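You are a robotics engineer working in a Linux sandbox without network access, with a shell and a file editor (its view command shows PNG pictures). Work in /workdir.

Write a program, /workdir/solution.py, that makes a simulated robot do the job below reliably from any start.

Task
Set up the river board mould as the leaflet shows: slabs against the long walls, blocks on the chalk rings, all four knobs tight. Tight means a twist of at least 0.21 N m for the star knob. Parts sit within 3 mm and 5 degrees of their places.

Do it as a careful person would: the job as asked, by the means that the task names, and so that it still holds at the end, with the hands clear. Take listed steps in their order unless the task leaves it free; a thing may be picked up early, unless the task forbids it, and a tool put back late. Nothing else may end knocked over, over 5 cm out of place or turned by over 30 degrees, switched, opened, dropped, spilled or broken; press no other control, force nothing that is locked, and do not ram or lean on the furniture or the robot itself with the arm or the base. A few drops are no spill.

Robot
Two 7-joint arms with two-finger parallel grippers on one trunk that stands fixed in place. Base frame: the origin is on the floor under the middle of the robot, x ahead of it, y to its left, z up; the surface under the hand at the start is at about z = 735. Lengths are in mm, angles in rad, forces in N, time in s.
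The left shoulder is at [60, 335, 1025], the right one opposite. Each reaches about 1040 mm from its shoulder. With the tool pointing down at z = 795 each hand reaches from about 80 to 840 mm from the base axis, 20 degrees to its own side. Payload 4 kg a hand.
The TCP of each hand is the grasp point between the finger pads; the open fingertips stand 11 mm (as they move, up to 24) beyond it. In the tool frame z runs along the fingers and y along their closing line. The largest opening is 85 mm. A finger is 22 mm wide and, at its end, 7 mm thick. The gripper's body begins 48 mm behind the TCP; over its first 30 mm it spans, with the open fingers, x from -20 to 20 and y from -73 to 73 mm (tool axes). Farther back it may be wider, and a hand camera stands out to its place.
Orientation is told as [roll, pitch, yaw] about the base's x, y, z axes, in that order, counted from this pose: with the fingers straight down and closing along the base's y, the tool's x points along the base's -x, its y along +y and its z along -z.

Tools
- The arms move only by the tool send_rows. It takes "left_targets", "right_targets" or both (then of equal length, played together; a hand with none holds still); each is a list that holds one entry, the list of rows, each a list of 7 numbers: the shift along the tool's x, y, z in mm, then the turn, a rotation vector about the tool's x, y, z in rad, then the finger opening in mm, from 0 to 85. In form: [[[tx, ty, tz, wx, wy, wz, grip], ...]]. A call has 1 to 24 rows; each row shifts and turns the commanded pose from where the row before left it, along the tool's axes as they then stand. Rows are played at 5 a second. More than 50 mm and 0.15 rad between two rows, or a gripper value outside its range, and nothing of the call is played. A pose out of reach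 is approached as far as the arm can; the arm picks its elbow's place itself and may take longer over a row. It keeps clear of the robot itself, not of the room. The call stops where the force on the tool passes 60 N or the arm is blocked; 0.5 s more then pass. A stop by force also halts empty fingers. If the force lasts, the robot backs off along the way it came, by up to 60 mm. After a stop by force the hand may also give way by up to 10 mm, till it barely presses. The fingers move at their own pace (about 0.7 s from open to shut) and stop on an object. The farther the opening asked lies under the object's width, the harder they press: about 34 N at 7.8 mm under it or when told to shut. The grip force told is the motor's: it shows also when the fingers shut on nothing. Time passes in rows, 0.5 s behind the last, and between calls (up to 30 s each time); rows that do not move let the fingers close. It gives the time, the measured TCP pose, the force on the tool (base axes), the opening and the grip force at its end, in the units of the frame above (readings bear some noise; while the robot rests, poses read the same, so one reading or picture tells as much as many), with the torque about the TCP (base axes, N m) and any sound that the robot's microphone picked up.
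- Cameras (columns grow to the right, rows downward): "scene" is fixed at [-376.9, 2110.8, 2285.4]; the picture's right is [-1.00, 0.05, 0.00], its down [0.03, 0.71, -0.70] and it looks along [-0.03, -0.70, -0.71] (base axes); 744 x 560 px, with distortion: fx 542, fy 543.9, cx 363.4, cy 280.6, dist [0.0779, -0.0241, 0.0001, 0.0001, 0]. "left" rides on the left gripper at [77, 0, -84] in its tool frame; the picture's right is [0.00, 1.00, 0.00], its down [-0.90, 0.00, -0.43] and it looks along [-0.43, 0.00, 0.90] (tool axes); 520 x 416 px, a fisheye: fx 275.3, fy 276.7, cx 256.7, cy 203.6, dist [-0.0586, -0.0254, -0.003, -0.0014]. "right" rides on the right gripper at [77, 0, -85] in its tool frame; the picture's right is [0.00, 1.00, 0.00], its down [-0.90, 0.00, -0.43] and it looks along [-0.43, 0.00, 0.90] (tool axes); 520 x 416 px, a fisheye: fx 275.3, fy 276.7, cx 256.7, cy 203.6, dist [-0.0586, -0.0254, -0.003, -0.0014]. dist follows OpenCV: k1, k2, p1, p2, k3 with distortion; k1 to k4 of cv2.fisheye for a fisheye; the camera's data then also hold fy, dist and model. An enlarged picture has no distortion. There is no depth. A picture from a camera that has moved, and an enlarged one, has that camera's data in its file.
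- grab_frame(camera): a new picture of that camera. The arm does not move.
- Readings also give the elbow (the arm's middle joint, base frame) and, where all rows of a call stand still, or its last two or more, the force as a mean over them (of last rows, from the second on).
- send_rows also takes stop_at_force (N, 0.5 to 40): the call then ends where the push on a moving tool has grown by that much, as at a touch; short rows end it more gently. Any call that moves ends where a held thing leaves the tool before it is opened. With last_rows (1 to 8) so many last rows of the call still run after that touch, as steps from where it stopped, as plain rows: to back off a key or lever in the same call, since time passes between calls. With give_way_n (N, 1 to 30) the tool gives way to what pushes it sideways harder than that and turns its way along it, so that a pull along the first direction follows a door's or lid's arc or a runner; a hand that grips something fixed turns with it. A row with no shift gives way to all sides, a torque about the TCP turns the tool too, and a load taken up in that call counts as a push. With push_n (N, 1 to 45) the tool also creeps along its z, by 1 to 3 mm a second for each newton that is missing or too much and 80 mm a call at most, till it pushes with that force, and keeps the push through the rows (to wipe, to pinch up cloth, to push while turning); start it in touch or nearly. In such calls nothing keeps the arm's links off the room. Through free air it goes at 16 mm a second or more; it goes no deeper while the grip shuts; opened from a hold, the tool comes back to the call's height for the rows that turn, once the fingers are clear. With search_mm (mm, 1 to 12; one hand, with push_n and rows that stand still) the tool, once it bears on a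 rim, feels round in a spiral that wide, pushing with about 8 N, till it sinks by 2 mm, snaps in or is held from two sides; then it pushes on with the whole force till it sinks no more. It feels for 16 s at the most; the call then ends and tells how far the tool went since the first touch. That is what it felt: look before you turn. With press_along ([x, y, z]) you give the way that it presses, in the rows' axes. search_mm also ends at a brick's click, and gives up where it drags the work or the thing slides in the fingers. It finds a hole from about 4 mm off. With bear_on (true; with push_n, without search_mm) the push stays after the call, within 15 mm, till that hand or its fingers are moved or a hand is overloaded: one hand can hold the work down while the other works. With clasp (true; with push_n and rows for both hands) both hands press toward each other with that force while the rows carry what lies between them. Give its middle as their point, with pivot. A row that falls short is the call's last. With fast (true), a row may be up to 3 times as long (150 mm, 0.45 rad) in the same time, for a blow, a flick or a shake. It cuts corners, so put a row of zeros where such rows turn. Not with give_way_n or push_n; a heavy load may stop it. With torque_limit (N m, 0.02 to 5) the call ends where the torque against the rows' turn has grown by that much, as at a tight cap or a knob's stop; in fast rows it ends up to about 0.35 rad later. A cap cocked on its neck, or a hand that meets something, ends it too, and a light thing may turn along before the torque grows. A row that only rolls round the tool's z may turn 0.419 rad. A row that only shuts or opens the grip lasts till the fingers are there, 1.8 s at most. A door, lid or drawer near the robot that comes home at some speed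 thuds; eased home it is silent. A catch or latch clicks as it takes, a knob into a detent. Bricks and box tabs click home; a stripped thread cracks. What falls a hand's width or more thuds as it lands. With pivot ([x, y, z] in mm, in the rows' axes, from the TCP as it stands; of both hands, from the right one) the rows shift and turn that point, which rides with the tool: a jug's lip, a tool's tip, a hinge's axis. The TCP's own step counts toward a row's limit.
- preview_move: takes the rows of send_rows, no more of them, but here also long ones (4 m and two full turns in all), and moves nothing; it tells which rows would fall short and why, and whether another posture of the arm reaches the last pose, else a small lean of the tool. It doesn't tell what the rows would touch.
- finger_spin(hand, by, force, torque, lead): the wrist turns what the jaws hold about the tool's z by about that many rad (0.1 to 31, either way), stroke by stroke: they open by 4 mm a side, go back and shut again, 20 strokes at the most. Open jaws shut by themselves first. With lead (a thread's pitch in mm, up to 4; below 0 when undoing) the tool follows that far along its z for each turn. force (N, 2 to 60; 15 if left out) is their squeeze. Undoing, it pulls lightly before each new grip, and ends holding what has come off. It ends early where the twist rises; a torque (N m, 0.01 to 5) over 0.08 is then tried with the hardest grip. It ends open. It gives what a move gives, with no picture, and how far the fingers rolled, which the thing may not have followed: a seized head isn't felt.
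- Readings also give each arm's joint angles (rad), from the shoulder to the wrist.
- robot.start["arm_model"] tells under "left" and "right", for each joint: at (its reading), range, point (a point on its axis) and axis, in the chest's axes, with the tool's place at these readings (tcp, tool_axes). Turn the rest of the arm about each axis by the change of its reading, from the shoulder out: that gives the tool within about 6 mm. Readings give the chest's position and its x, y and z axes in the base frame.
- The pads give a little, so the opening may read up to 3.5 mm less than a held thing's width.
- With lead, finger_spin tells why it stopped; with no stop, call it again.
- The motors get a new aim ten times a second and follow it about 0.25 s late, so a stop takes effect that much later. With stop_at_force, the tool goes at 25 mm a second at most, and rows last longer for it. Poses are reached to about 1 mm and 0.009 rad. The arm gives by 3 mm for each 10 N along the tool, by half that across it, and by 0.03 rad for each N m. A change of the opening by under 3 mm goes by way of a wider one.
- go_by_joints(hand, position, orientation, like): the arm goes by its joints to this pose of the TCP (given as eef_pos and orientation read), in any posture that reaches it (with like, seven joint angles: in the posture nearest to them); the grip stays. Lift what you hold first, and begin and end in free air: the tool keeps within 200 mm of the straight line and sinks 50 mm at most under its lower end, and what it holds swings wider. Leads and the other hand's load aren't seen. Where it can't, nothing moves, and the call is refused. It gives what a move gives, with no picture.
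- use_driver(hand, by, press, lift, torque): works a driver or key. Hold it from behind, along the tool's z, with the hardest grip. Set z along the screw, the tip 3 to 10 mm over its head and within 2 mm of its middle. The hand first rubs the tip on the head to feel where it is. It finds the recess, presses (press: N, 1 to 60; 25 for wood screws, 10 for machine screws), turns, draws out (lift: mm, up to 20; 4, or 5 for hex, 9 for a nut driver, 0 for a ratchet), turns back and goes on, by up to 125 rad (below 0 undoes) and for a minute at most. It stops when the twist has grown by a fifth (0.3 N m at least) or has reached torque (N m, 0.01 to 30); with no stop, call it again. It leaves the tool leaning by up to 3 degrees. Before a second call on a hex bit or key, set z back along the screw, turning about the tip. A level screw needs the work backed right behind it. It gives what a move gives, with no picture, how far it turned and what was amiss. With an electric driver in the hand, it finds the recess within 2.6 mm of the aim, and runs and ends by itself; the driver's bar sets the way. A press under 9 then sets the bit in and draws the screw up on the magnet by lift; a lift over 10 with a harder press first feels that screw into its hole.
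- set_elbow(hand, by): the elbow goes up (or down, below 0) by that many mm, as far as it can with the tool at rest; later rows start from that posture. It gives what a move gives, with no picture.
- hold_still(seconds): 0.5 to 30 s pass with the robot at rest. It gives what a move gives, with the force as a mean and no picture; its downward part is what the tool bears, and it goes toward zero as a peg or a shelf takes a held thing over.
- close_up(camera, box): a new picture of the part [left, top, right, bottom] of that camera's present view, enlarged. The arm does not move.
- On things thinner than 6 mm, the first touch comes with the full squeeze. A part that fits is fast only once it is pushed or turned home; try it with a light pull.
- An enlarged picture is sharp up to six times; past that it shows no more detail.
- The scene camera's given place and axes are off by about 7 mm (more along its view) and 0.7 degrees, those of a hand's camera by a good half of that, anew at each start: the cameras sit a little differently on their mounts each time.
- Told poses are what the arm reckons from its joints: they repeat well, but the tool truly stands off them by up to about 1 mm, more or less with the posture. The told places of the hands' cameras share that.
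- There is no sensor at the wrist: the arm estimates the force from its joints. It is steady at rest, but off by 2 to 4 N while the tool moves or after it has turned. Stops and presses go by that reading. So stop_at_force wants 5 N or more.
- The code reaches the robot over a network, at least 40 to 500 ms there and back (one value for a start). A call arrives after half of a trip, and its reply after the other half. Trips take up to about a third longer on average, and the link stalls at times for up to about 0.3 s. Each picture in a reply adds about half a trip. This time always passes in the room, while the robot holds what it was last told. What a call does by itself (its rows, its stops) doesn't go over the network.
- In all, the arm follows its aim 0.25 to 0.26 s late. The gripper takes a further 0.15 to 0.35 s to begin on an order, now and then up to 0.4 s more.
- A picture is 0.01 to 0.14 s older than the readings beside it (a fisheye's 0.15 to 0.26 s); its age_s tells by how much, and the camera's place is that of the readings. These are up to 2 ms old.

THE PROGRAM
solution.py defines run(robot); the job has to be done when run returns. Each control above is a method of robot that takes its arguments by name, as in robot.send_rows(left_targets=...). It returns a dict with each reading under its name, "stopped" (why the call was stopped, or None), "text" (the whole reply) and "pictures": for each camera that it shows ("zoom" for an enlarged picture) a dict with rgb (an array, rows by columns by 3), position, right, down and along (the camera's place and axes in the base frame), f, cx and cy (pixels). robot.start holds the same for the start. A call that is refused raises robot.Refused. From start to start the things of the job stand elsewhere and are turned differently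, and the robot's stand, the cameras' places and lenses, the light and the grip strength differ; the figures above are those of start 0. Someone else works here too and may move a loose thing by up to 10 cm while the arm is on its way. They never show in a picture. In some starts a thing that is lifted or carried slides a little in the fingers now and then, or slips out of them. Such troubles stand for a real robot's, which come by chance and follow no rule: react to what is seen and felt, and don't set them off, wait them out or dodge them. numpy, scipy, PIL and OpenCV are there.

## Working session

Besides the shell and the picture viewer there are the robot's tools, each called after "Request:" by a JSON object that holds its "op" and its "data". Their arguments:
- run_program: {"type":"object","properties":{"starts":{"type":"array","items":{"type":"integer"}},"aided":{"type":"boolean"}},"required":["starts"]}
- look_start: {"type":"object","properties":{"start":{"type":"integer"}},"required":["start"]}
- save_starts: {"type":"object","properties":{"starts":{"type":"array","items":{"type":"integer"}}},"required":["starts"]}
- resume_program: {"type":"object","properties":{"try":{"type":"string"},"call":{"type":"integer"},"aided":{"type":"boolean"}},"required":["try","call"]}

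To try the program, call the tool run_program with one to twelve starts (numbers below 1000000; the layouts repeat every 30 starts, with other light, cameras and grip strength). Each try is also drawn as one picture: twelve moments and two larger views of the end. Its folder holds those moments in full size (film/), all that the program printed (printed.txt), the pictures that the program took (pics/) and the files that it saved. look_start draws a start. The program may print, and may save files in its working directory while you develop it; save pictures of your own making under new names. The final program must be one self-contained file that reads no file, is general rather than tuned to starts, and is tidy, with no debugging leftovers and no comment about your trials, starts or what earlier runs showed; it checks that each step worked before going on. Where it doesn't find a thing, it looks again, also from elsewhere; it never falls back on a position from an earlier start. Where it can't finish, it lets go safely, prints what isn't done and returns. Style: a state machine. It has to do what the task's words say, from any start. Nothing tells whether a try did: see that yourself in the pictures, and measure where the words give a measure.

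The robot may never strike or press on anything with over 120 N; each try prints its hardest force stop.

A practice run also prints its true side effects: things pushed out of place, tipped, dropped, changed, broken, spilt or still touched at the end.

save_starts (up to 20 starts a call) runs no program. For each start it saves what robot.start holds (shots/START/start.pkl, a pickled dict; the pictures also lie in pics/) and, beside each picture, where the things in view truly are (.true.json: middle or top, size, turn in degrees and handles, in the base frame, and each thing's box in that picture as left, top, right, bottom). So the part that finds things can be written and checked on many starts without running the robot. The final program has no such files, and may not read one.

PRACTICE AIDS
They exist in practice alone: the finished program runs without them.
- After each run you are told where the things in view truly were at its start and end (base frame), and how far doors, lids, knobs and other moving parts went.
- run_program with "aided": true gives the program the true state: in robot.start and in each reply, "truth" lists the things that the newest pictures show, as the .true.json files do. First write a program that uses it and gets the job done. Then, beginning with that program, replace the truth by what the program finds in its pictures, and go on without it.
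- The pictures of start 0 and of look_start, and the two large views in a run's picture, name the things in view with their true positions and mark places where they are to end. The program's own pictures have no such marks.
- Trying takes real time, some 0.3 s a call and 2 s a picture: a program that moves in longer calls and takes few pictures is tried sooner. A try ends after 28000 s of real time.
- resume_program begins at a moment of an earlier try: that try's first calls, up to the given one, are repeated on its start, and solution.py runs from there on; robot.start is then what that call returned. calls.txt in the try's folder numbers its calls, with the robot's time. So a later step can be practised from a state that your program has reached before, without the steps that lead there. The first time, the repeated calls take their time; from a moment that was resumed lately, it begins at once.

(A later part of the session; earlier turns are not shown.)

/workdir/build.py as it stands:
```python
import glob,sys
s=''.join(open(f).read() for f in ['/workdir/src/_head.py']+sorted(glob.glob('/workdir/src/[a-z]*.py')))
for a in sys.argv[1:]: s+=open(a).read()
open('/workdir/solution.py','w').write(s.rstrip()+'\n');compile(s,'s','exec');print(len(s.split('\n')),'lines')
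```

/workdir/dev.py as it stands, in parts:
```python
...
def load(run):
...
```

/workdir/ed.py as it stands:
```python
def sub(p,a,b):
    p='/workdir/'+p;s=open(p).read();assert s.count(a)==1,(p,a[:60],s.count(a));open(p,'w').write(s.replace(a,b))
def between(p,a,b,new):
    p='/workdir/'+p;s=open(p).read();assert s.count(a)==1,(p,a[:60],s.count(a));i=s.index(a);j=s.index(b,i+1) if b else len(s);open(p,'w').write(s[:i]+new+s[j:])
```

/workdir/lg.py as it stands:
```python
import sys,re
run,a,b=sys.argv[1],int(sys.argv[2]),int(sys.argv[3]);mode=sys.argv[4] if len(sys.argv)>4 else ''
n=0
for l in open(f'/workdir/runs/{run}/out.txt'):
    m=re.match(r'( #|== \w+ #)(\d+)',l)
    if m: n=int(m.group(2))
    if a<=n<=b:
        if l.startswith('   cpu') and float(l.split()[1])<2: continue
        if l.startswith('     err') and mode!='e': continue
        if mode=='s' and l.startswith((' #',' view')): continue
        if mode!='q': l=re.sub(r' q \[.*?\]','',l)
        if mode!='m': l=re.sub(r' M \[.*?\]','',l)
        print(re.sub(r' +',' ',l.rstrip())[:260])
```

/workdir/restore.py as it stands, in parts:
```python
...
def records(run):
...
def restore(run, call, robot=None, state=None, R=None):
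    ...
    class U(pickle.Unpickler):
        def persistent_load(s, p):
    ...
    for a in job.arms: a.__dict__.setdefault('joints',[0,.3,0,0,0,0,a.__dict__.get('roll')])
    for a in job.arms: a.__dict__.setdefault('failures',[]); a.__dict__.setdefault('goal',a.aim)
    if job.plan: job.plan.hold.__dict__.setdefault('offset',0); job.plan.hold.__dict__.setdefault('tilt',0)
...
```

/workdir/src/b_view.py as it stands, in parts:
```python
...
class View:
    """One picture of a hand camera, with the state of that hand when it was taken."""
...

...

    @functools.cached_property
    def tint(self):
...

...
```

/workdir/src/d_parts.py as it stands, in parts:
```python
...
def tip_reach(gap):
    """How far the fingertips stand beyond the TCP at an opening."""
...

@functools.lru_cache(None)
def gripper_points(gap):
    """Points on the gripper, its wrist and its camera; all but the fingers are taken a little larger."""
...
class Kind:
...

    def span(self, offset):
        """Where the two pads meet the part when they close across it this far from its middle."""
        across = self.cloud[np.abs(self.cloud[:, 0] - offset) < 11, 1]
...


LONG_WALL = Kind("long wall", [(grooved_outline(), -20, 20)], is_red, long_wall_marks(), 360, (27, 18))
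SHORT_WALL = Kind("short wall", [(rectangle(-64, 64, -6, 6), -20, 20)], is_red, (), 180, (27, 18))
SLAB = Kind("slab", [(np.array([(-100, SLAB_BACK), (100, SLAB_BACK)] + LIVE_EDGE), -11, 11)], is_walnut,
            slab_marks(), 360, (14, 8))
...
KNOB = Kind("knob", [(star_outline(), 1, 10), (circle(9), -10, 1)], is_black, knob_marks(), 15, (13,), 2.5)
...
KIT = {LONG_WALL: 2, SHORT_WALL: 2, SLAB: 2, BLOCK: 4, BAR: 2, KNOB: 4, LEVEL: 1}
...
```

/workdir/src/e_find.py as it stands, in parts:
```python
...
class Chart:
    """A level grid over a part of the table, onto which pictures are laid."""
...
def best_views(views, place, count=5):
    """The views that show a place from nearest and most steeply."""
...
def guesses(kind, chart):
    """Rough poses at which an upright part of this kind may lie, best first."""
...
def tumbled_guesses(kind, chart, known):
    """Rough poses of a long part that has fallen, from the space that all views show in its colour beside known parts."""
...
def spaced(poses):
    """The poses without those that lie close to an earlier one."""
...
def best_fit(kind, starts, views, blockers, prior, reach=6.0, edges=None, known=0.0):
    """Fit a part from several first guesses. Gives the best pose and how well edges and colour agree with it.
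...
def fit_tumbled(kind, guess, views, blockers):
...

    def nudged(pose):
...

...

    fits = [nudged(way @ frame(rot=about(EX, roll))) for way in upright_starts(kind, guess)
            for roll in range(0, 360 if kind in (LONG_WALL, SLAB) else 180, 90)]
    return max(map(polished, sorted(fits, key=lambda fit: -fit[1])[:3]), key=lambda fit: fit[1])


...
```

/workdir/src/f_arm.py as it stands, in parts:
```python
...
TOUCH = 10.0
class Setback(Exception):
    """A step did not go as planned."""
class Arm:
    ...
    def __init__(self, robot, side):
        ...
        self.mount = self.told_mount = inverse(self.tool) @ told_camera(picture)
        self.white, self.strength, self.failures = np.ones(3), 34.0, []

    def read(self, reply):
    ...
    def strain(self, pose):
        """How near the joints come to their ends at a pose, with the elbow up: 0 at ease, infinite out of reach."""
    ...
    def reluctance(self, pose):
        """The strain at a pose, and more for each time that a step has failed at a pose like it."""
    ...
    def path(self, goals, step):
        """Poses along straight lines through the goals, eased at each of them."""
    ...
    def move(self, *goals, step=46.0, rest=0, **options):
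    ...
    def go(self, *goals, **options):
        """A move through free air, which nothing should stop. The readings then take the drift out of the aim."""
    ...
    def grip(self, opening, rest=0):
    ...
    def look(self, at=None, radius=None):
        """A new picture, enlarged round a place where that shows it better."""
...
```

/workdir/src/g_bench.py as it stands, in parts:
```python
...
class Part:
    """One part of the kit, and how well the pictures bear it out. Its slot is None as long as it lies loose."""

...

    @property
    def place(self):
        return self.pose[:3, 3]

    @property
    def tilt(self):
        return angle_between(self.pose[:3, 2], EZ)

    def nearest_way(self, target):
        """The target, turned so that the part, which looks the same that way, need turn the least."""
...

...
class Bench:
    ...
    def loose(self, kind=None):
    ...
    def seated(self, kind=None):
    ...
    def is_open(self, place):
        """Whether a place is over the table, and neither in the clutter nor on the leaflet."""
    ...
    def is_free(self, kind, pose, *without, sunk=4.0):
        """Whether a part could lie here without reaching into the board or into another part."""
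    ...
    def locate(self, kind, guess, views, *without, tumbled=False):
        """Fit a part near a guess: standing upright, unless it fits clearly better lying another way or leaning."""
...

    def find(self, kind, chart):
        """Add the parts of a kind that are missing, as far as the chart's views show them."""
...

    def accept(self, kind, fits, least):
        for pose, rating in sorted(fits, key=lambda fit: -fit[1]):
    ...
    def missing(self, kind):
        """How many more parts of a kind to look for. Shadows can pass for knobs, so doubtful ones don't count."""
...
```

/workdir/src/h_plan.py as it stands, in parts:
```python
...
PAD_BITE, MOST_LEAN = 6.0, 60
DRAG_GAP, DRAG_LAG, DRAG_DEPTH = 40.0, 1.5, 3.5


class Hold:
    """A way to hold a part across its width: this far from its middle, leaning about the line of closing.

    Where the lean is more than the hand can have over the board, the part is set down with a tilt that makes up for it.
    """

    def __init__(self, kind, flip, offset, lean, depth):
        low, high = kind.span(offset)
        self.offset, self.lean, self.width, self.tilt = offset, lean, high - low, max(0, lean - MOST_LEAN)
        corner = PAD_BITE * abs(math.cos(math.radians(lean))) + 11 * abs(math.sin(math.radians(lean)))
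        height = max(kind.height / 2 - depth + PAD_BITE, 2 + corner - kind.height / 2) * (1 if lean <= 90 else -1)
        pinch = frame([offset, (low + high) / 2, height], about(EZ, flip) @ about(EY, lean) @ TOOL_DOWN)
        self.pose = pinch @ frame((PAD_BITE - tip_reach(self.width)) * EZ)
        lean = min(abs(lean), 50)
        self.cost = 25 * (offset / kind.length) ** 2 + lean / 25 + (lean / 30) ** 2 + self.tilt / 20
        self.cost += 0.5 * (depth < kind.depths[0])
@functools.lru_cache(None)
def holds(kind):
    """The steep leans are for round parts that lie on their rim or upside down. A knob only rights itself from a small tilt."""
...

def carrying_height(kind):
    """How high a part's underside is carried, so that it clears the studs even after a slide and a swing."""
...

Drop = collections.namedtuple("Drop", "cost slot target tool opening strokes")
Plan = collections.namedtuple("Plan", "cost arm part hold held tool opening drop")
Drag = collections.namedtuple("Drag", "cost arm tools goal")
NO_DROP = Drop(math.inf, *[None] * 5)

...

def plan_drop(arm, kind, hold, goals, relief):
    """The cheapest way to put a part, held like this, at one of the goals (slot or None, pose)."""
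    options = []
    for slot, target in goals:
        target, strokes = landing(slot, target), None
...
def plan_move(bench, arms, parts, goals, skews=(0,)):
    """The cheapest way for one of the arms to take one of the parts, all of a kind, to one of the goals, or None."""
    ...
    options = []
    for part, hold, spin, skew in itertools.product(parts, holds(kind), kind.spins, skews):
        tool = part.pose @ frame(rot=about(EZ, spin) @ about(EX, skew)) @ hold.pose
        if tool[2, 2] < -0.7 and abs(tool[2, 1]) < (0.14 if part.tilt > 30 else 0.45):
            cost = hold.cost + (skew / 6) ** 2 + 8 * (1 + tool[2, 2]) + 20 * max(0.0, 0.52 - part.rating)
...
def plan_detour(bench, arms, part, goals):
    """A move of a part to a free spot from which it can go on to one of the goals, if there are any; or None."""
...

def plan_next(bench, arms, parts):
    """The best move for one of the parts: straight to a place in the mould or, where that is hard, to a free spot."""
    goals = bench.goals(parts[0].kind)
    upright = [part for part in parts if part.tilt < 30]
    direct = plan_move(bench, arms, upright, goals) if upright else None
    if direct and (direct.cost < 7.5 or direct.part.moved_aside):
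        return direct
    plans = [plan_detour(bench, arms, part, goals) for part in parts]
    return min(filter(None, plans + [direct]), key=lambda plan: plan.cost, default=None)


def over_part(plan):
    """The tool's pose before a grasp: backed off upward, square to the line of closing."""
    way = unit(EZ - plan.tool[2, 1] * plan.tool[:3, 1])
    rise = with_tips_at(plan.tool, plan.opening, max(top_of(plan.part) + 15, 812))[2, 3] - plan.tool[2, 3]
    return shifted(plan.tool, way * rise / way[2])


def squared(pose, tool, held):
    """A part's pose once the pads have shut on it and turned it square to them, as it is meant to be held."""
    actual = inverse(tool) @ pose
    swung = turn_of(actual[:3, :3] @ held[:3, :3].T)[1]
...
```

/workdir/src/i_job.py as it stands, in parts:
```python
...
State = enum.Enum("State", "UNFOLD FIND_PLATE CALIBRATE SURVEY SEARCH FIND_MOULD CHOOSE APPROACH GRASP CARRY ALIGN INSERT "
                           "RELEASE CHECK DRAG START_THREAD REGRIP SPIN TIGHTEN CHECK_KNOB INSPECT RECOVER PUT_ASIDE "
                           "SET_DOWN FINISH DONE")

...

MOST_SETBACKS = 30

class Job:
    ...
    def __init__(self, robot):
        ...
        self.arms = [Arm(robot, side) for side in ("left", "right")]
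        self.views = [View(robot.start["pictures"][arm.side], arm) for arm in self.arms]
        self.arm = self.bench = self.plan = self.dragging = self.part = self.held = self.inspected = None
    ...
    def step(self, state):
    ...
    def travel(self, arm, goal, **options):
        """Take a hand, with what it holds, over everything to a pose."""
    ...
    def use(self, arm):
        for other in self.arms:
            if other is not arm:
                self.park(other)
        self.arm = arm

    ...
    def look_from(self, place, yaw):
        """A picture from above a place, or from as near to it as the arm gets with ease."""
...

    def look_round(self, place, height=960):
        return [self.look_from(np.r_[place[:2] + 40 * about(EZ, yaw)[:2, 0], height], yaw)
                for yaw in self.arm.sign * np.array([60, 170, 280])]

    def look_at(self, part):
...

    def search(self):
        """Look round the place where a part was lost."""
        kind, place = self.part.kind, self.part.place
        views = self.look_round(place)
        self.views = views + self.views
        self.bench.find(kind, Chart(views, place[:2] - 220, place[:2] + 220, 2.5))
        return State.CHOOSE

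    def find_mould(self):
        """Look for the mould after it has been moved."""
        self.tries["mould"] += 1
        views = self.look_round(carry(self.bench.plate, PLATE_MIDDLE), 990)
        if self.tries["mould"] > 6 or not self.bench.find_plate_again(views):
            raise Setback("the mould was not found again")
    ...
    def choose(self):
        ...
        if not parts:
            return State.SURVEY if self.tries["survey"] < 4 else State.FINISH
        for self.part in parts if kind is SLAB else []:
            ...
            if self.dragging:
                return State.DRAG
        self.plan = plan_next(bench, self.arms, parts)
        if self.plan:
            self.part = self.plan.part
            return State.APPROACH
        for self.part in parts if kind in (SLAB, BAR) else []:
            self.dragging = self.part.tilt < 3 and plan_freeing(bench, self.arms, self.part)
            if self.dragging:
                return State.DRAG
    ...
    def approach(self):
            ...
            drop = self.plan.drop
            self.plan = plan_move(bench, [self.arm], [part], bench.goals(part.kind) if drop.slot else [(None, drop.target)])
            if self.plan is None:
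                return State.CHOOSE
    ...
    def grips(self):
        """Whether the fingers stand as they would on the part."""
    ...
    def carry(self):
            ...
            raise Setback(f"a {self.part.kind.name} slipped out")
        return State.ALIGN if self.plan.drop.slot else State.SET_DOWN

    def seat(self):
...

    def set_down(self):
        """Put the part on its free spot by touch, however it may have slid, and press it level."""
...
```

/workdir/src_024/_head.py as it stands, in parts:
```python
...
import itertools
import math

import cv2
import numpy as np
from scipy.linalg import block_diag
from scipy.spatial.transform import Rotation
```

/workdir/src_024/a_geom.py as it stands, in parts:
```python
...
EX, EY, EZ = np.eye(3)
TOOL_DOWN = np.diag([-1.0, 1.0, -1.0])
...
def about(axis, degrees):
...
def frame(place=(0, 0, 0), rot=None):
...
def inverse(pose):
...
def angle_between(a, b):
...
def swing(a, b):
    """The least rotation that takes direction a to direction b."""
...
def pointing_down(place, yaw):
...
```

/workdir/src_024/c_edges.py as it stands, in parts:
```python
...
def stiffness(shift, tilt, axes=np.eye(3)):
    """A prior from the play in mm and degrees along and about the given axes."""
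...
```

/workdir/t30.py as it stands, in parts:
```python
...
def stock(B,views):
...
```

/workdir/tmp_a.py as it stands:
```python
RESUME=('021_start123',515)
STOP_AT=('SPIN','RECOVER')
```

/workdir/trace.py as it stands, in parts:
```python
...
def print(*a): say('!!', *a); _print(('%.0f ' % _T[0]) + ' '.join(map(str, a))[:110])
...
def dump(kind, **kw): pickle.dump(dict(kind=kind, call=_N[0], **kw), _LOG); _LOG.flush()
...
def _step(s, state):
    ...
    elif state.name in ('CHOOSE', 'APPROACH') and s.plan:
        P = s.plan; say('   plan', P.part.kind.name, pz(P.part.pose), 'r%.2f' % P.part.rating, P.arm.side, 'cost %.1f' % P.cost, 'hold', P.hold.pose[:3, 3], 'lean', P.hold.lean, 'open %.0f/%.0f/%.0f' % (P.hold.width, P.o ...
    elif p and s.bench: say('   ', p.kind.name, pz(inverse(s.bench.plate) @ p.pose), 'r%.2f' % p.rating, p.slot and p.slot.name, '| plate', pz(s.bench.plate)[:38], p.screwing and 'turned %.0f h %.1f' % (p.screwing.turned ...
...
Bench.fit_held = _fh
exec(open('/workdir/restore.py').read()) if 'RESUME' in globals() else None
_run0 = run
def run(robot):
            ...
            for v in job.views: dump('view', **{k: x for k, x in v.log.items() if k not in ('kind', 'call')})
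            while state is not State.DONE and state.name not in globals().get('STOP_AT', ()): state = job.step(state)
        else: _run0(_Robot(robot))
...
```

```bash
cd /workdir; cat > e1.py <<'EOF'
from ed import *
sub('src/e_find.py','''    fits = [nudged(way''','''    def merit(fit):
        """A slab's underside has no rings that could be missed, so it fits more easily."""
        return fit[1] + 0.15 * (kind is SLAB and fit[0][2, 2] > 0.7)

    fits = [nudged(way''')
sub('src/e_find.py','    return max(map(polished, sorted(fits, key=lambda fit: -fit[1])[:3]), key=lambda fit: fit[1])','    return max(map(polished, sorted(fits, key=merit)[-3:]), key=merit)')
between('src/g_bench.py','    def find(self, kind','    def accept','''    def find(self, kind, chart, thorough=True):
        """Add the parts of a kind that are missing, as far as the chart's views show them."""
        def fits(places, **options):
            return [self.locate(kind, guess, best_views(chart.views, guess[:3, 3], 4), **options) for guess in places]

        found = fits(spaced([guess for guess in guesses(kind, chart) if self.is_free(kind, guess, sunk=10)])[:self.missing(kind) + 5])
        self.accept(kind, found, 0.4 if kind.round else 0.62)
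        if thorough and self.missing(kind) and not kind.round:
            places = spaced([guess for guess in tumbled_guesses(kind, chart, self.parts) if self.is_open(guess[:3, 3])])
            self.accept(kind, found + fits(places[:3], tumbled=True), 0.4)

''')
sub('src/g_bench.py','''    def nearest_way(self''','''    @property
    def roll(self):
        """By how many degrees, in quarter turns, a long part would have to turn about its length to be upright."""
        return 0 if self.kind.round else round(math.atan2(-self.pose[2, 1], self.pose[2, 2]) / (math.pi / 2)) % 4 * 90

    def nearest_way(self''')
between('src/d_parts.py','\n    def span(self','\n\nLONG_WALL =','')
# ---- plan
between('src/h_plan.py','class Hold:','        lean = min(','''class Hold:
    """A way to hold a part that has rolled by some angle: this far from its middle, leaning about the line of closing.

    Where the lean is more than the hand can have over the board, the part is set down with a tilt that makes up for it.
    """

    def __init__(self, kind, roll, flip, offset, lean, depth):
        section = kind.cloud[np.abs(kind.cloud[:, 0] - offset) < 11] @ about(EX, roll)
        (_, low, bottom), (_, high, top) = section.min(0), section.max(0)
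        self.roll, self.offset, self.lean, self.width, self.tilt = roll, offset, lean, high - low, max(0, lean - MOST_LEAN)
        corner = PAD_BITE * abs(math.cos(math.radians(lean))) + 11 * abs(math.sin(math.radians(lean)))
        height = max(top - depth + PAD_BITE, bottom + 2 + corner) * (1 if lean <= 90 else -1)
        pinch = frame([offset, (low + high) / 2, height], about(EZ, flip) @ about(EY, lean) @ TOOL_DOWN)
        self.pose = frame(rot=about(EX, roll)) @ pinch @ frame((PAD_BITE - tip_reach(self.width)) * EZ)
''')
between('src/h_plan.py','def holds(kind','def carrying_height','''def holds(kind, roll=0):
    """The steep leans are for round parts that lie on their rim or upside down. A knob only rights itself from a small tilt."""
    if kind.round:
        choices = [0], (0, -5, 5), (-20, -10, 0, 10, 15, 20, 30, 45, 60, 75, 150 if kind is KNOB else 90)
    else:
        choices = (0, 180), np.linspace(-1, 1, 13) * min(kind.length / 2 - 10, 90), (-20, -10, 0, 10, 20, 30, 40)
    return [Hold(kind, roll, *choice) for choice in itertools.product(*choices, kind.depths[:1] if roll else kind.depths)]


''')
sub('src/h_plan.py','"cost slot target tool opening strokes")','"cost slot target tool opening strokes taking", defaults=[None] * 6)')
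sub('src/h_plan.py','NO_DROP = Drop(math.inf, *[None] * 5)','NO_DROP = Drop(math.inf)')
sub('src/h_plan.py','''def plan_drop(arm, kind, hold, goals, relief):
    """The cheapest way to put a part, held like this, at one of the goals (slot or None, pose)."""
    options = []
''','''def backed_off(tool, distance=HANDING_RUN_UP):
    return tool @ frame(-distance * EZ)


@functools.cache
def meetings(kind, hold):
    """The upright holds that leave room for the hand with this one, each with the part's pose between the two hands."""
    giver = cKDTree(carry(hold.pose, gripper_points(round(hold.width + HANDING_PLAY))))
    found = []
    for taking in holds(kind):
        points = carry(taking.pose, gripper_points(round(taking.width + HANDING_PLAY))[::3])
        if (50 < abs(taking.offset - hold.offset) < 95 and 70 < angle_between(hold.pose[:3, 2], taking.pose[:3, 2]) < 125
                and giver.query(points, distance_upper_bound=HANDS_APART)[0].min() == math.inf):
            rot = swing(hold.pose[:3, 2] + taking.pose[:3, 2], -EZ)
            found.append((taking, frame(-rot @ (hold.pose + taking.pose)[:3, 3] / 2, rot)))
    return found


def plan_handing(arm, kind, hold):
    """The cheapest way to offer a part that is held rolled over to the other hand, which takes it upright."""
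    best = NO_DROP
    for (taking, between), yaw in itertools.product(meetings(kind, hold), range(0, 360, 20)):
        pose = frame(MEETING, about(EZ, yaw)) @ between
        hands = [(arm, pose @ hold.pose), (arm.other, pose @ taking.pose)]
        if taking.cost < best.cost and all(tool[1, 2] * hand.sign < -0.35 for hand, tool in hands):
            cost = taking.cost + sum(hand.reluctance(tool) + hand.strain(backed_off(tool)) for hand, tool in hands)
            best = min(best, Drop(cost, None, pose, hands[0][1], hold.width + HANDING_PLAY, taking=taking), key=by_cost)
    return best


def plan_drop(arm, kind, hold, goals, relief):
    """The cheapest way to put a part, held like this, at one of the goals (slot or None, pose)."""
    if hold.roll:
        return plan_handing(arm, kind, hold)
    options = []
''')
sub('src/h_plan.py','''DRAG_GAP, DRAG_LAG''','''MEETING, HANDING_RUN_UP, HANDING_PLAY, HANDS_APART = (500.0, 0.0, 1010.0), 120.0, 24.0, 15.0
DRAG_GAP, DRAG_LAG''')
sub('src/h_plan.py','''NO_DROP = Drop(math.inf)
''','''NO_DROP = Drop(math.inf)
by_cost = operator.attrgetter("cost")
''')
s=open('src/h_plan.py').read()
import re
s=re.sub(r'key=lambda (\w+): \1\.cost','key=by_cost',s).replace('@functools.lru_cache(None)','@functools.cache');open('src/h_plan.py','w').write(s)
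sub('src/d_parts.py','@functools.lru_cache(None)','@functools.cache')
sub('src/_head.py','import math\n','import math\nimport operator\n')
sub('src/_head.py','from scipy.spatial.transform','from scipy.spatial import cKDTree\nfrom scipy.spatial.transform')
sub('src/h_plan.py','''    for part, hold, spin, skew in itertools.product(parts, holds(kind), kind.spins, skews):
''','''    grasps = [(part, hold) for part in parts for hold in holds(kind, part.roll)]
    for (part, hold), spin, skew in itertools.product(grasps, kind.spins, skews):
''')
sub('src/h_plan.py','''        tool = part.pose @ frame(rot=about(EZ, spin) @ about(EX, skew)) @ hold.pose
        if tool[2, 2] < -0.7 and abs(tool[2, 1]) < (0.14 if part.tilt > 30 else 0.45):''','''        tool = part.pose @ frame(rot=about(EZ, spin) @ about(EX, skew)) @ hold.pose
        if tool[2, 2] < -0.7 and not (kind.round and abs(tool[2, 1]) > 0.14):''')
between('src/h_plan.py','def plan_next','def over_part','''def plan_next(bench, arms, parts):
    """The best move for one of the parts: straight to a place in the mould or, where that is hard, to a free spot."""
    goals = bench.goals(parts[0].kind)
    upright = [part for part in parts if part.tilt < 30]
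    direct = plan_move(bench, arms, upright, goals) if upright else None
    if direct and (direct.cost < 7.5 or direct.part.moved_aside):
        return direct
    plans = [plan_move(bench, arms, [part], []) if part.roll else plan_detour(bench, arms, part, goals) for part in parts]
    return min(filter(None, plans + [direct]), key=by_cost, default=None)


def plan_clearing(bench, arms, part):
    """A move to a free spot for the nearest of the loose parts that hem a part in; or None."""
    outline = cKDTree(carry(part.pose, part.kind.cloud[::10]))
    gaps = {other: outline.query(carry(other.pose, other.kind.cloud[::10]))[0].min()
            for other in bench.loose() if other is not part and not other.moved_aside and not other.roll}
    plans = (plan_detour(bench, arms, other, []) for other in sorted(gaps, key=gaps.get) if gaps[other] < 25)
    return next(filter(None, plans), None)


''')
# ---- arm, job
sub('src/f_arm.py','        self.white, self.strength, self.failures = np.ones(3), 34.0, []\n','        self.white, self.strength, self.failures, self.other = np.ones(3), 34.0, [], None\n')
sub('src/i_job.py','''        self.views = [View(robot.start''','''        self.arms[0].other, self.arms[1].other = self.arms[::-1]
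        self.views = [View(robot.start''')
sub('src/i_job.py','''        for other in self.arms:
            if other is not arm:
                self.park(other)
        self.arm = arm''','''        self.park(arm.other)
        self.arm = arm''')
sub('src/i_job.py','''"SET_DOWN FINISH DONE")''','''"HAND_OVER SET_DOWN FINISH DONE")''')
sub('src/i_job.py','''    def look_round(self, place, height=960):
        return [self.look_from(np.r_[place[:2] + 40 * about(EZ, yaw)[:2, 0], height], yaw)
                for yaw in self.arm.sign * np.array([60, 170, 280])]
''','''    def look_round(self, place, height=960, ahead=40, yaws=(60, 170, 280)):
        return [self.look_from(np.r_[place[:2] + ahead * about(EZ, yaw)[:2, 0], height], yaw) for yaw in self.arm.sign * np.array(yaws)]
''')
between('src/i_job.py','    def search(self):','    def find_mould','''    def search(self):
        """Look round the place where a part was lost, then from farther out, and then over the whole table."""
        bench, kind, place, views = self.bench, self.part.kind, self.part.place, []
        known = len(bench.parts)
        for thorough, ring in enumerate([(), (985, -30, (310, 220, 130, 40))]):
            views += self.look_round(place, *ring)
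            bench.find(kind, Chart(views, place[:2] - 220, place[:2] + 220, 2.5), thorough)
            if len(bench.parts) > known:
                self.views = views + self.views
                return State.CHOOSE
        return State.SURVEY if self.tries["survey"] < MOST_SURVEYS else State.CHOOSE

''')
sub('src/i_job.py','MOST_SETBACKS = 30','MOST_SETBACKS, MOST_SURVEYS = 30, 5')
sub('src/i_job.py','self.tries["survey"] < 4 else','self.tries["survey"] < MOST_SURVEYS else')
sub('src/i_job.py','''                return State.DRAG
        self.part = parts[self.tries[kind] % len(parts)]
        bench.parts.remove(self.part)
''','''                return State.DRAG
        self.part = parts[self.tries[kind] % len(parts)]
        self.plan = plan_clearing(bench, self.arms, self.part)
        if self.plan:
            self.part = self.plan.part
            return State.APPROACH
        bench.parts.remove(self.part)
''')
sub('src/i_job.py','''            self.plan = plan_move(bench, [self.arm], [part], bench.goals(part.kind) if drop.slot else [(None, drop.target)])
''','''            goals = bench.goals(part.kind) if drop.slot else [] if drop.taking else [(None, drop.target)]
            self.plan = plan_move(bench, [self.arm], [part], goals)
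''')
sub('src/i_job.py','''        return State.ALIGN if self.plan.drop.slot else State.SET_DOWN
''','''        return State.ALIGN if self.plan.drop.slot else State.HAND_OVER if self.plan.drop.taking else State.SET_DOWN
''')
sub('src/i_job.py','''    def set_down(self):''','''    def hand_over(self):
        """Let the other hand take a part that had rolled over, so that it can be set down upright."""
        giver, taker, part, hold = self.arm, self.arm.other, self.part, self.plan.drop.taking
        taker.opening, leaving = hold.width + HANDING_PLAY, taker
        self.travel(taker, backed_off(giver.tool @ self.held @ hold.pose), rest=2)
        starts = [giver.tool @ frame(rot=about(EY, swung)) @ self.held for swung in (0, -6, 6, -14, 14)]
        part.pose = best_fit(part.kind, starts, [giver.look(), taker.look()], [], stiffness([3, 1, 5], [1, 8, 1], giver.tool[:3, :3]))[0]
        tool = part.pose @ hold.pose
        try:
            taker.go(backed_off(tool, 55), step=15)
            if taker.move(tool, step=5, stop_at_force=TOUCH) and taker.grip(hold.width - 12) and abs(taker.gap - hold.width) < 4:
                self.arm, self.held, leaving = taker, inverse(hold.pose), giver
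                self.plan = self.plan._replace(arm=taker, hold=hold, held=self.held)
        finally:
            leaving.grip(max(leaving.opening, leaving.gap + HANDING_PLAY / 2))
            leaving.go(backed_off(leaving.aim), step=15)
            self.park(leaving)
        if leaving is taker or not self.grips():
            raise Setback(f"the {part.kind.name} was not handed over")
        return State.PUT_ASIDE

    def set_down(self):''')
sub('restore.py',"    for a in job.arms: a.__dict__.setdefault('failures',[])","    job.arms[0].other,job.arms[1].other=job.arms[::-1]\n    if job.plan: job.plan.hold.__dict__.setdefault('roll',0)\n    for a in job.arms: a.__dict__.setdefault('failures',[])")
sub('trace.py',"'lean', P.hold.lean,","'lean', P.hold.lean, 'roll', P.hold.roll,")
EOF
python e1.py; python build.py trace.py; cat > t32.py <<'EOF'
from t30 import *
import os
def park(a): a.tool=a.aim=pointing_down([480,470*a.sign,1000],90*a.sign)
def bench_of(r,call=None):
    R=records(r);call=call or [l['call'] for l in R if l['kind']=='job'][-1];job,_,_=restore(r,call,R=R);B=job.bench;f=f'pics/b2_{r}.pkl'
    if not os.path.exists(f): stock(B,job.views);pickle.dump([(q.kind.name,q.pose,q.rating) for q in B.loose()],open(f,'wb'))
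    B.parts=B.seated()+[Part([k for k in KIT if k.name==n][0],x,r) for n,x,r in pickle.load(open(f,'rb'))];[park(a) for a in job.arms]
    return B,job.arms
def show(P): 
    return 'None' if not P else f"{P.part.kind.name} t{P.part.tilt:.0f} {P.arm.side[0]} c{P.cost:.1f} lean{P.hold.lean} off{P.hold.offset:.0f} sp{(P.opening-P.hold.width)/2:.0f} picktilt {angle_between(P.tool[:3,2],-EZ):.0f}"+(f" taking off{P.drop.taking.offset:.0f} lean{P.drop.taking.lean} c{P.drop.cost:.1f} z{P.drop.tool[:3,2]}" if P.drop.taking else f" -> {P.drop.tool[:3,3].round()} z{P.drop.tool[:3,2]} c{P.drop.cost:.1f}")
if __name__=='__main__':
  for r in sys.argv[1:]:
    B,arms=bench_of(r)
    for p in B.loose():
        if p.tilt>10:
            t0=time.time();P=plan_next(B,arms,[p]);print(r[4:],p.kind.name,show(P),'%.0fs'%(time.time()-t0))
            if not P: print('     clear',show(plan_clearing(B,arms,p)))
EOF
python t32.py 025_start16 025_start6 & python t32.py 025_start15 > a.txt; wait; cat a.txt
```

```text
2323 lines
start16 long wall long wall t90 l c1.7 lean0 off-30 sp8 picktilt 0 taking off45 lean0 c0.8 z[-0.   -0.71 -0.71] 2s
start16 short wall short wall t90 l c4.4 lean0 off-27 sp8 picktilt 0 taking off27 lean-20 c2.8 z[-0.14 -0.69 -0.71] 4s
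start16 knob knob t180 r c17.0 lean150 off5 sp8 picktilt 30 -> [ 398. -100.  781.] z[-0.43  0.75 -0.5 ] c3.2 1s
start6 knob None 1s
     clear block t0 r c1.0 lean0 off0 sp6 picktilt 0 -> [ 451. -275.  782.] z[-0. -0. -1.] c0.4
start15 long wall long wall t90 l c1.8 lean0 off15 sp8 picktilt 0 taking off-45 lean0 c1.3 z[-0.   -0.71 -0.71] 2s
start15 short wall short wall t90 l c4.3 lean0 off-27 sp8 picktilt 5 taking off27 lean-20 c2.8 z[-0.14 -0.69 -0.71] 3s
start15 slab slab t180 l c8.2 lean-20 off30 sp8 picktilt 20 taking off-30 lean40 c5.4 z[-0.15 -0.85 -0.5 ] 3s
start15 knob knob t57 r c7.1 lean20 off0 sp8 picktilt 37 -> [ 449. -211.  783.] z[ 0.    0.34 -0.94] c0.4 1s
```

```bash
cd /workdir; python - <<'EOF'
from ed import *
sub('trace.py',"            while state is not State.DONE and state.name not in globals().get('STOP_AT', ()): state = job.step(state)","            state = State[globals().get('START', state.name)]\n            while state is not State.DONE and state.name not in globals().get('STOP_AT', ()) and job.setbacks < globals().get('MAXS', 99): state = job.step(state)")
EOF
printf "RESUME=('025_start15',200)\nSTART='SURVEY'\nSTOP_AT=('INSPECT',)\nMAXS=4\n" > tmp_a.py; python build.py tmp_a.py trace.py; tail -2 runs/025_start15/calls.txt | cut -c1-100; sed -n 199,202p runs/025_start15/calls.txt | cut -c1-80
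```

```text
2328 lines
200 589.1 s close_up
201 593.4 s send_rows
199 588.6 s grab_frame
200 589.1 s close_up
201 593.4 s send_rows
```

Request:
{"op": "resume_program", "data": {"try": "025_start15", "call": 200}}

```text
start 15: the program ran to its end; ended at 1321 s after 272 calls; force stops 0; side effects: rm end1 is still touched; picture: runs/026_start15/film.png
truly, at the start (base frame, mm): long mould wall middle [540.0, 275.0, 773.0], turned -180.0 degrees; short mould wall middle [439.0, 373.0, 773.0], turned 0.0 degrees; live-edge walnut slab middle [560.0, -132.0, 764.0], turned 0.0 degrees; clamp bar middle [560.0, 425.0, 758.0], turned 0.0 degrees; long mould wall middle [540.0, 325.0, 773.0], turned -180.0 degrees; short mould wall middle [601.0, 373.0, 773.0], turned 0.0 degrees; live-edge walnut slab middle [560.0, -212.0, 764.0], turned 0.0 degrees; clamp bar middle [537.0, -281.0, 758.0], turned 180.0 degrees; hold-down block middle [452.0, 235.0, 762.0], turned 162.0 degrees; hold-down block middle [450.0, 142.0, 762.0], turned -90.0 degrees; hold-down block middle [450.0, 84.0, 762.0], turned -90.0 degrees; hold-down block middle [450.0, 26.0, 762.0], turned -90.0 degrees; round spirit level middle [419.0, -79.0, 760.0], turned -53.0 degrees; star knob middle [388.0, 195.0, 763.0], turned -90.0 degrees; star knob middle [388.0, 129.0, 763.0], turned -90.0 degrees; star knob middle [397.0, 77.0, 763.0], turned -2.0 degrees
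truly, at the end (base frame, mm): long mould wall middle [512.0, 96.0, 789.0], turned -90.0 degrees; short mould wall middle [580.0, 204.0, 789.0], turned 0.0 degrees; live-edge walnut slab middle [560.0, -132.0, 764.0], turned 0.0 degrees; clamp bar middle [560.0, 425.0, 758.0], turned 0.0 degrees; long mould wall middle [648.0, 96.0, 789.0], turned 90.0 degrees; short mould wall middle [581.0, -12.0, 811.0], turned 0.0 degrees; live-edge walnut slab middle [570.0, 80.0, 780.0], turned 73.0 degrees; clamp bar middle [537.0, -281.0, 758.0], turned 180.0 degrees; hold-down block middle [590.0, 13.0, 778.0], turned -19.0 degrees; hold-down block middle [450.0, 142.0, 762.0], turned -90.0 degrees; hold-down block middle [450.0, 84.0, 762.0], turned -90.0 degrees; hold-down block middle [450.0, 26.0, 762.0], turned -90.0 degrees; round spirit level middle [419.0, -79.0, 760.0], turned -53.0 degrees; star knob middle [409.0, -195.0, 766.0], turned 66.0 degrees; star knob middle [388.0, 129.0, 763.0], turned -90.0 degrees; star knob middle [397.0, 77.0, 763.0], turned -2.0 degrees
773 INSERT: the long wall did not go down
834 INSERT: the long wall did not go down
1086 INSERT: the long wall did not go down
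1320 INSERT: the short wall did not go down
real 948 cpu 71 calls 472 pics 138
```

```bash
cd /workdir; python lg.py 026_start15 200 480 s | grep -v 'part \|plate \[.*up \[ *-\?0.*\]$' | cut -c1-150 | awk '/^==/{printf "\n%s", $0; next}{printf " |%s", $0}' | sed 's/| plate.*//' | cut -c1-170 | head -60
```

```text
== SURVEY #200 t 0 | cpu 43.5
== CHOOSE #241 t 708 | plan long wall [530.47 266.34 773. ] yaw -0.4 up [ -0. 0. 100.] r0.87 left cost 1.0 hold [ 0. 0. 17.3] lean 0 roll 0 open 16/32/28 near long wall
== APPROACH #241 t 708 | plan long wall [530.64 266.33 773. ] yaw -0.5 up [ -0. 0. 100.] r0.92 left cost 0.6 hold [ 0. 0. 17.3] lean 0 roll 0 open 16/32/28 near long wall
== GRASP #243 t 744 | long wall [-49.45 171.44 3.98] yaw -0.5 up [ 0.01 0.39 100. ] r0.92 None 
== CARRY #248 t 753 | long wall [-49.45 171.44 3.98] yaw -0.5 up [ 0.01 0.39 100. ] r0.92 None 
== ALIGN #249 t 758 | held shift [-0.7 -0.49 -0.06] turn [ 0.14 -0.09 0.04] r0.94 | held shift [ 0.07 -0.08 0. ] turn [0.11 0.01 0.02] r0.97 | long wall [-67.79 -0.08 87.
== INSERT #253 t 764 |!! INSERT: the long wall did not go down | long wall [-67.79 -0.08 87.76] yaw -89.9 up [ -0.18 -0.13 100. ] r0.97 None 
== RECOVER #256 t 773 | long wall [-67.79 -0.08 87.76] yaw -89.9 up [ -0.18 -0.13 100. ] r0.97 None 
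== CARRY #257 t 777 | long wall [-67.79 -0.08 87.76] yaw -89.9 up [ -0.18 -0.13 100. ] r0.97 None 
== ALIGN #258 t 780 | held SLID shift [-0.29 -0.07 -0.41] turn [0.06 2.16 0.12] r0.97 | long wall [-67.71 0.46 149.48] yaw -90.0 up [ 0.21 3.34 99.94] r0.97 None 
== PUT_ASIDE #259 t 780 | long wall [-67.71 0.46 149.48] yaw -90.0 up [ 0.21 3.34 99.94] r0.97 None 
== CARRY #259 t 780 | long wall [-67.71 0.46 149.48] yaw -90.0 up [ 0.21 3.34 99.94] r0.97 None 
== SET_DOWN #260 t 786 | long wall [-111.38 169.65 3.97] yaw 0.2 up [ -0. 0.01 100. ] r0.97 None 
== RELEASE #263 t 796 | long wall [-111.38 169.65 3.97] yaw 0.2 up [ -0. 0.01 100. ] r0.97 None 
== CHECK #265 t 801 | long wall [-110.68 170.14 3.97] yaw -0.2 up [ -0. 0.02 100. ] r0.92 None 
== CHOOSE #266 t 801 | plan long wall [470.89 266.25 773. ] yaw -0.5 up [ -0. 0. 100.] r0.92 left cost 0.7 hold [-15. 0. 17.3] lean 0 roll 0 open 16/32/28 near long wall
== APPROACH #266 t 801 | plan long wall [470.65 265.96 773. ] yaw -0.5 up [ 0. 0. 100.] r0.88 left cost 0.6 hold [-15. 0. 17.3] lean 0 roll 0 open 16/32/28 near long wall
== GRASP #268 t 805 | long wall [-110.95 169.58 3.97] yaw -0.4 up [ -0.04 -0.05 100. ] r0.88 None 
== CARRY #273 t 814 | long wall [-110.95 169.58 3.97] yaw -0.4 up [ -0.04 -0.05 100. ] r0.88 None 
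== ALIGN #274 t 819 | held shift [-0.61 -0.37 -0.23] turn [-0.02 -0.28 0.17] r0.84 | held shift [ 0.3 -0.23 0.17] turn [-0. 0.13 0.04] r0.82 | long wall [-67.06 -0.48 88.
== INSERT #278 t 825 |!! INSERT: the long wall did not go down | long wall [-67.06 -0.48 88.55] yaw -90.0 up [ -0.23 0.39 100. ] r0.82 None 
== RECOVER #281 t 834 | long wall [-67.06 -0.48 88.55] yaw -90.0 up [ -0.23 0.39 100. ] r0.82 None 
== PUT_ASIDE #282 t 838 | long wall [-67.06 -0.48 88.55] yaw -90.0 up [ -0.23 0.39 100. ] r0.82 None 
== CARRY #282 t 838 | long wall [-67.06 -0.48 88.55] yaw -90.0 up [ -0.23 0.39 100. ] r0.82 None 
== SET_DOWN #283 t 843 | long wall [-111.27 169.76 3.97] yaw 0.2 up [ -0. 0.02 100. ] r0.82 None 
== RELEASE #286 t 853 | long wall [-111.27 169.76 3.97] yaw 0.2 up [ -0. 0.02 100. ] r0.82 None 
== CHECK #288 t 858 | long wall [-111. 170.29 3.97] yaw -0.1 up [ -0. 0.02 100. ] r0.91 None 
== CHOOSE #289 t 858 | plan long wall [470.45 266.29 773. ] yaw -0.4 up [ 0. 0. 100.] r0.91 left cost 0.7 hold [ 0. 0. 17.3] lean 0 roll 0 open 16/32/28 far long wall
== APPROACH #289 t 858 | plan long wall [470.59 266.3 773. ] yaw -0.4 up [ 0. 0. 100.] r0.91 left cost 0.7 hold [ 0. 0. 17.3] lean 0 roll 0 open 16/32/28 far long wall
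== GRASP #291 t 862 | long wall [-111.04 169.8 3.98] yaw -0.5 up [ -0.02 0.31 100. ] r0.91 None 
== CARRY #296 t 871 | long wall [-111.04 169.8 3.98] yaw -0.5 up [ -0.02 0.31 100. ] r0.91 None 
== ALIGN #297 t 876 | held shift [-0.26 0.69 -0.02] turn [0.11 0.02 0.07] r0.95 | held shift [ 0.04 -0.14 0.02] turn [-0.01 -0.05 -0.03] r0.93 | long wall [68.61 0.15 87.
== INSERT #301 t 882 | long wall [68.42 -0.38 20.02] yaw 90.1 up [ -0.12 -0.15 100. ] r0.93 None 
== RELEASE #304 t 892 | long wall [68.42 -0.38 20.02] yaw 90.1 up [ -0.12 -0.15 100. ] r0.93 None 
== CHECK #306 t 896 | long wall [68.09 -0.17 20. ] yaw 90.1 up [ -0. 0.02 100. ] r0.90 far long wall 
== CHOOSE #307 t 896 | plan long wall [538.75 323.36 761. ] yaw -6.7 up [-11.59 -99.33 -0. ] r0.79 left cost 1.6 hold [45. 16.89 -0. ] lean 0 roll 270 open 40/56/64 None 
== APPROACH #307 t 896 | plan long wall [539.33 323.24 761. ] yaw -6.7 up [-11.58 -99.33 0. ] r0.76 left cost 1.2 hold [45. 16.89 -0. ] lean 0 roll 270 open 40/56/64 None
== GRASP #309 t 906 | long wall [-41.87 227.01 -8.04] yaw -6.0 up [-10.48 -99.45 -0.18] r0.76 None 
== CARRY #313 t 915 | long wall [-41.87 227.01 -8.04] yaw -6.0 up [-10.48 -99.45 -0.18] r0.76 None 
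== HAND_OVER #314 t 920 | long wall [-86.63 -94.82 231.41] yaw 0.4 up [ 1.13 -71.54 69.87] r0.76 None 
== PUT_ASIDE #324 t 946 | long wall [-86.63 -94.82 231.41] yaw 0.4 up [ 1.13 -71.54 69.87] r0.76 None 
== CARRY #324 t 946 | long wall [-86.63 -94.82 231.41] yaw 0.4 up [ 1.13 -71.54 69.87] r0.76 None 
== SET_DOWN #325 t 950 | long wall [ -19.87 -290.12 4.05] yaw 0.1 up [ -0. 0.02 100. ] r0.76 None 
== RELEASE #328 t 961 | long wall [ -19.87 -290.12 4.05] yaw 0.1 up [ -0. 0.02 100. ] r0.76 None 
== CHECK #330 t 967 | long wall [ -20.62 -288.74 4.05] yaw 179.6 up [ -0. 0.02 100. ] r0.86 None 
== CHOOSE #331 t 967 | plan long wall [ 558.17 -193.1 773. ] yaw 179.4 up [ 0. -0. 100.] r0.86 right cost 0.7 hold [ 0. 0. 17.3] lean 0 roll 0 open 16/32/28 near long wal
== APPROACH #331 t 967 | plan long wall [ 558.01 -193.21 773. ] yaw 179.4 up [ 0. 0. 100.] r0.91 right cost 0.7 hold [ 0. 0. 17.3] lean 0 roll 0 open 16/32/28 near long w
== GRASP #333 t 971 | long wall [ -20.74 -289.07 4.07] yaw 179.7 up [ 0.04 -0.41 100. ] r0.91 None 
== CARRY #338 t 980 | long wall [ -20.74 -289.07 4.07] yaw 179.7 up [ 0.04 -0.41 100. ] r0.91 None 
== ALIGN #339 t 986 | held SLID shift [ 0.52 -0.5 4.52] turn [-0.06 -0.93 0.08] r0.96 | long wall [-68. 0.21 144. ] yaw -90.3 up [-0.06 1.89 99.98] r0.96 None 
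== PUT_ASIDE #340 t 986 | long wall [-68. 0.21 144. ] yaw -90.3 up [-0.06 1.89 99.98] r0.96 None 
== CARRY #340 t 986 | long wall [-68. 0.21 144. ] yaw -90.3 up [-0.06 1.89 99.98] r0.96 None 
== SET_DOWN #341 t 992 | long wall [ -19.87 -290.12 4.05] yaw 0.1 up [ -0. 0.02 100. ] r0.96 None 
== RELEASE #344 t 1002 | long wall [ -19.87 -290.12 4.05] yaw 0.1 up [ -0. 0.02 100. ] r0.96 None 
== CHECK #346 t 1007 | long wall [ -19.92 -289.16 4.05] yaw 0.3 up [ -0. 0.02 100. ] r0.91 None 
== CHOOSE #347 t 1007 | plan long wall [ 558.87 -193.53 773. ] yaw 0.1 up [ 0. 0. 100.] r0.91 right cost 1.3 hold [ 0. 0. 17.3] lean 0 roll 0 open 16/32/28 near long wall
== APPROACH #347 t 1007 | plan long wall [ 559.07 -193.28 773. ] yaw 0.1 up [ -0. 0. 100.] r0.90 right cost 0.9 hold [ 0. 0. 17.3] lean 0 roll 0 open 16/32/28 near long w
== GRASP #350 t 1016 | long wall [ -19.68 -289.27 4.08] yaw 0.4 up [ -0. 0.09 100. ] r0.90 None 
== CARRY #356 t 1026 | long wall [ -19.68 -289.27 4.08] yaw 0.4 up [ -0. 0.09 100. ] r0.90 None 
```

```bash
cd /workdir; cat > st.py <<'EOF'
import sys,re
run,a,b=sys.argv[1],int(sys.argv[2]),int(sys.argv[3]);o=[];n=0
for l in open(f'/workdir/runs/{run}/out.txt'):
    m=re.match(r'== (\w+) #(\d+)',l)
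    if m:
        n=int(m.group(2))
        if a<=n<=b and m.group(1) in ('SEARCH','SURVEY','HAND_OVER','PUT_ASIDE','SET_DOWN','DRAG','FIND_MOULD','INSPECT','FINISH'): o.append(f'{m.group(1)}#{n}')
        last=m.group(1)
    elif a<=n<=b:
        if l.startswith('!!'): o.append('!!'+l[3:70].strip())
        m=re.match(r'   plan (.*?) \[(.*?)\].* (left|right) cost (\S+).* lean (\S+) roll (\S+) open \S+ (.*)',l)
        if m and last=='APPROACH': o.append(f'\n#{n} {m[1]} {m[3][0]} c{m[4]} L{m[5]}'+(f' R{m[6]}' if m[6]!='0' else '')+' >'+m[7].replace(m[1],'').strip())
print(' '.join(o))
EOF
python st.py 026_start15 356 480; python lg.py 026_start15 255 256 | grep ' #' | cut -c1-150;  python lg.py 026_start15 315 324 | grep ' #' | cut -c1-130
```

```text
PUT_ASIDE#358 SET_DOWN#359 
#365 long wall r c0.9 L0 >near !!INSERT: the long wall did not go down PUT_ASIDE#383 SET_DOWN#384 
#390 long wall r c0.9 L0 >near 
#408 short wall l c1.1 L0 >left 
#429 short wall l c3.9 L0 R270 >None HAND_OVER#437 PUT_ASIDE#448 SET_DOWN#449 
#455 short wall l c1.2 L0 >right !!INSERT: the short wall did not go down
 #255 770.1 wriggle<insert l [512.1, 95.5, 862.9] [-0.001, -0.002, 1.569] F [-0.7, -0.5, -1.9] gap 16.0 35.3
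 #256 773.2 sink<insert l [512.5, 95.0, 823.2] [-0.009, 0.012, 1.569] F [0.1, -0.2, 1.1] gap 16.0 34.6 stopped in row 11 (left hand): the force on the
== RECOVER #256 t 773
 #315 926.1 go<travel r [463.8, -97.0, 1098.3] [-0.785, -0.007, -3.137] F [-1.0, 0.9, -0.8] gap 40.0 0.0
 #316 927.5 go<travel r [463.8, -97.0, 1098.2] [-0.785, -0.007, -3.137] F [-0.8, 0.7, -1.0] gap 40.0 0.0
 #319 930.9 go<hand_over r [462.6, -50.4, 1051.3] [-0.794, -0.011, -3.133] F [-0.3, 0.2, 0.1] gap 40.0 0.2
 #320 934.3 hand_over<<module> r [463.0, -10.6, 1012.5] [-0.799, -0.01, -3.14] F [-1.0, -0.5, 0.7] gap 40.0 0.1
 #321 936.0 grip<hand_over r [463.0, -11.4, 1012.6] [-0.796, -0.01, -3.139] F [-1.5, -0.5, 1.4] gap 16.0 35.0
 #322 937.5 grip<hand_over l [538.0, 13.1, 1011.7] [0.787, -0.005, -3.138] F [-0.7, 1.6, 0.1] gap 52.4 0.0
 #323 940.2 go<hand_over l [538.0, 98.2, 1095.8] [0.785, -0.004, -3.138] F [-1.4, 2.0, 0.6] gap 52.4 0.1
 #324 945.9 go<travel l [480.6, 469.9, 999.5] [-0.002, 0.0, 1.567] F [-0.7, 1.0, 0.9] gap 52.4 0.1
== PUT_ASIDE #324 t 946
== CARRY #324 t 946
```

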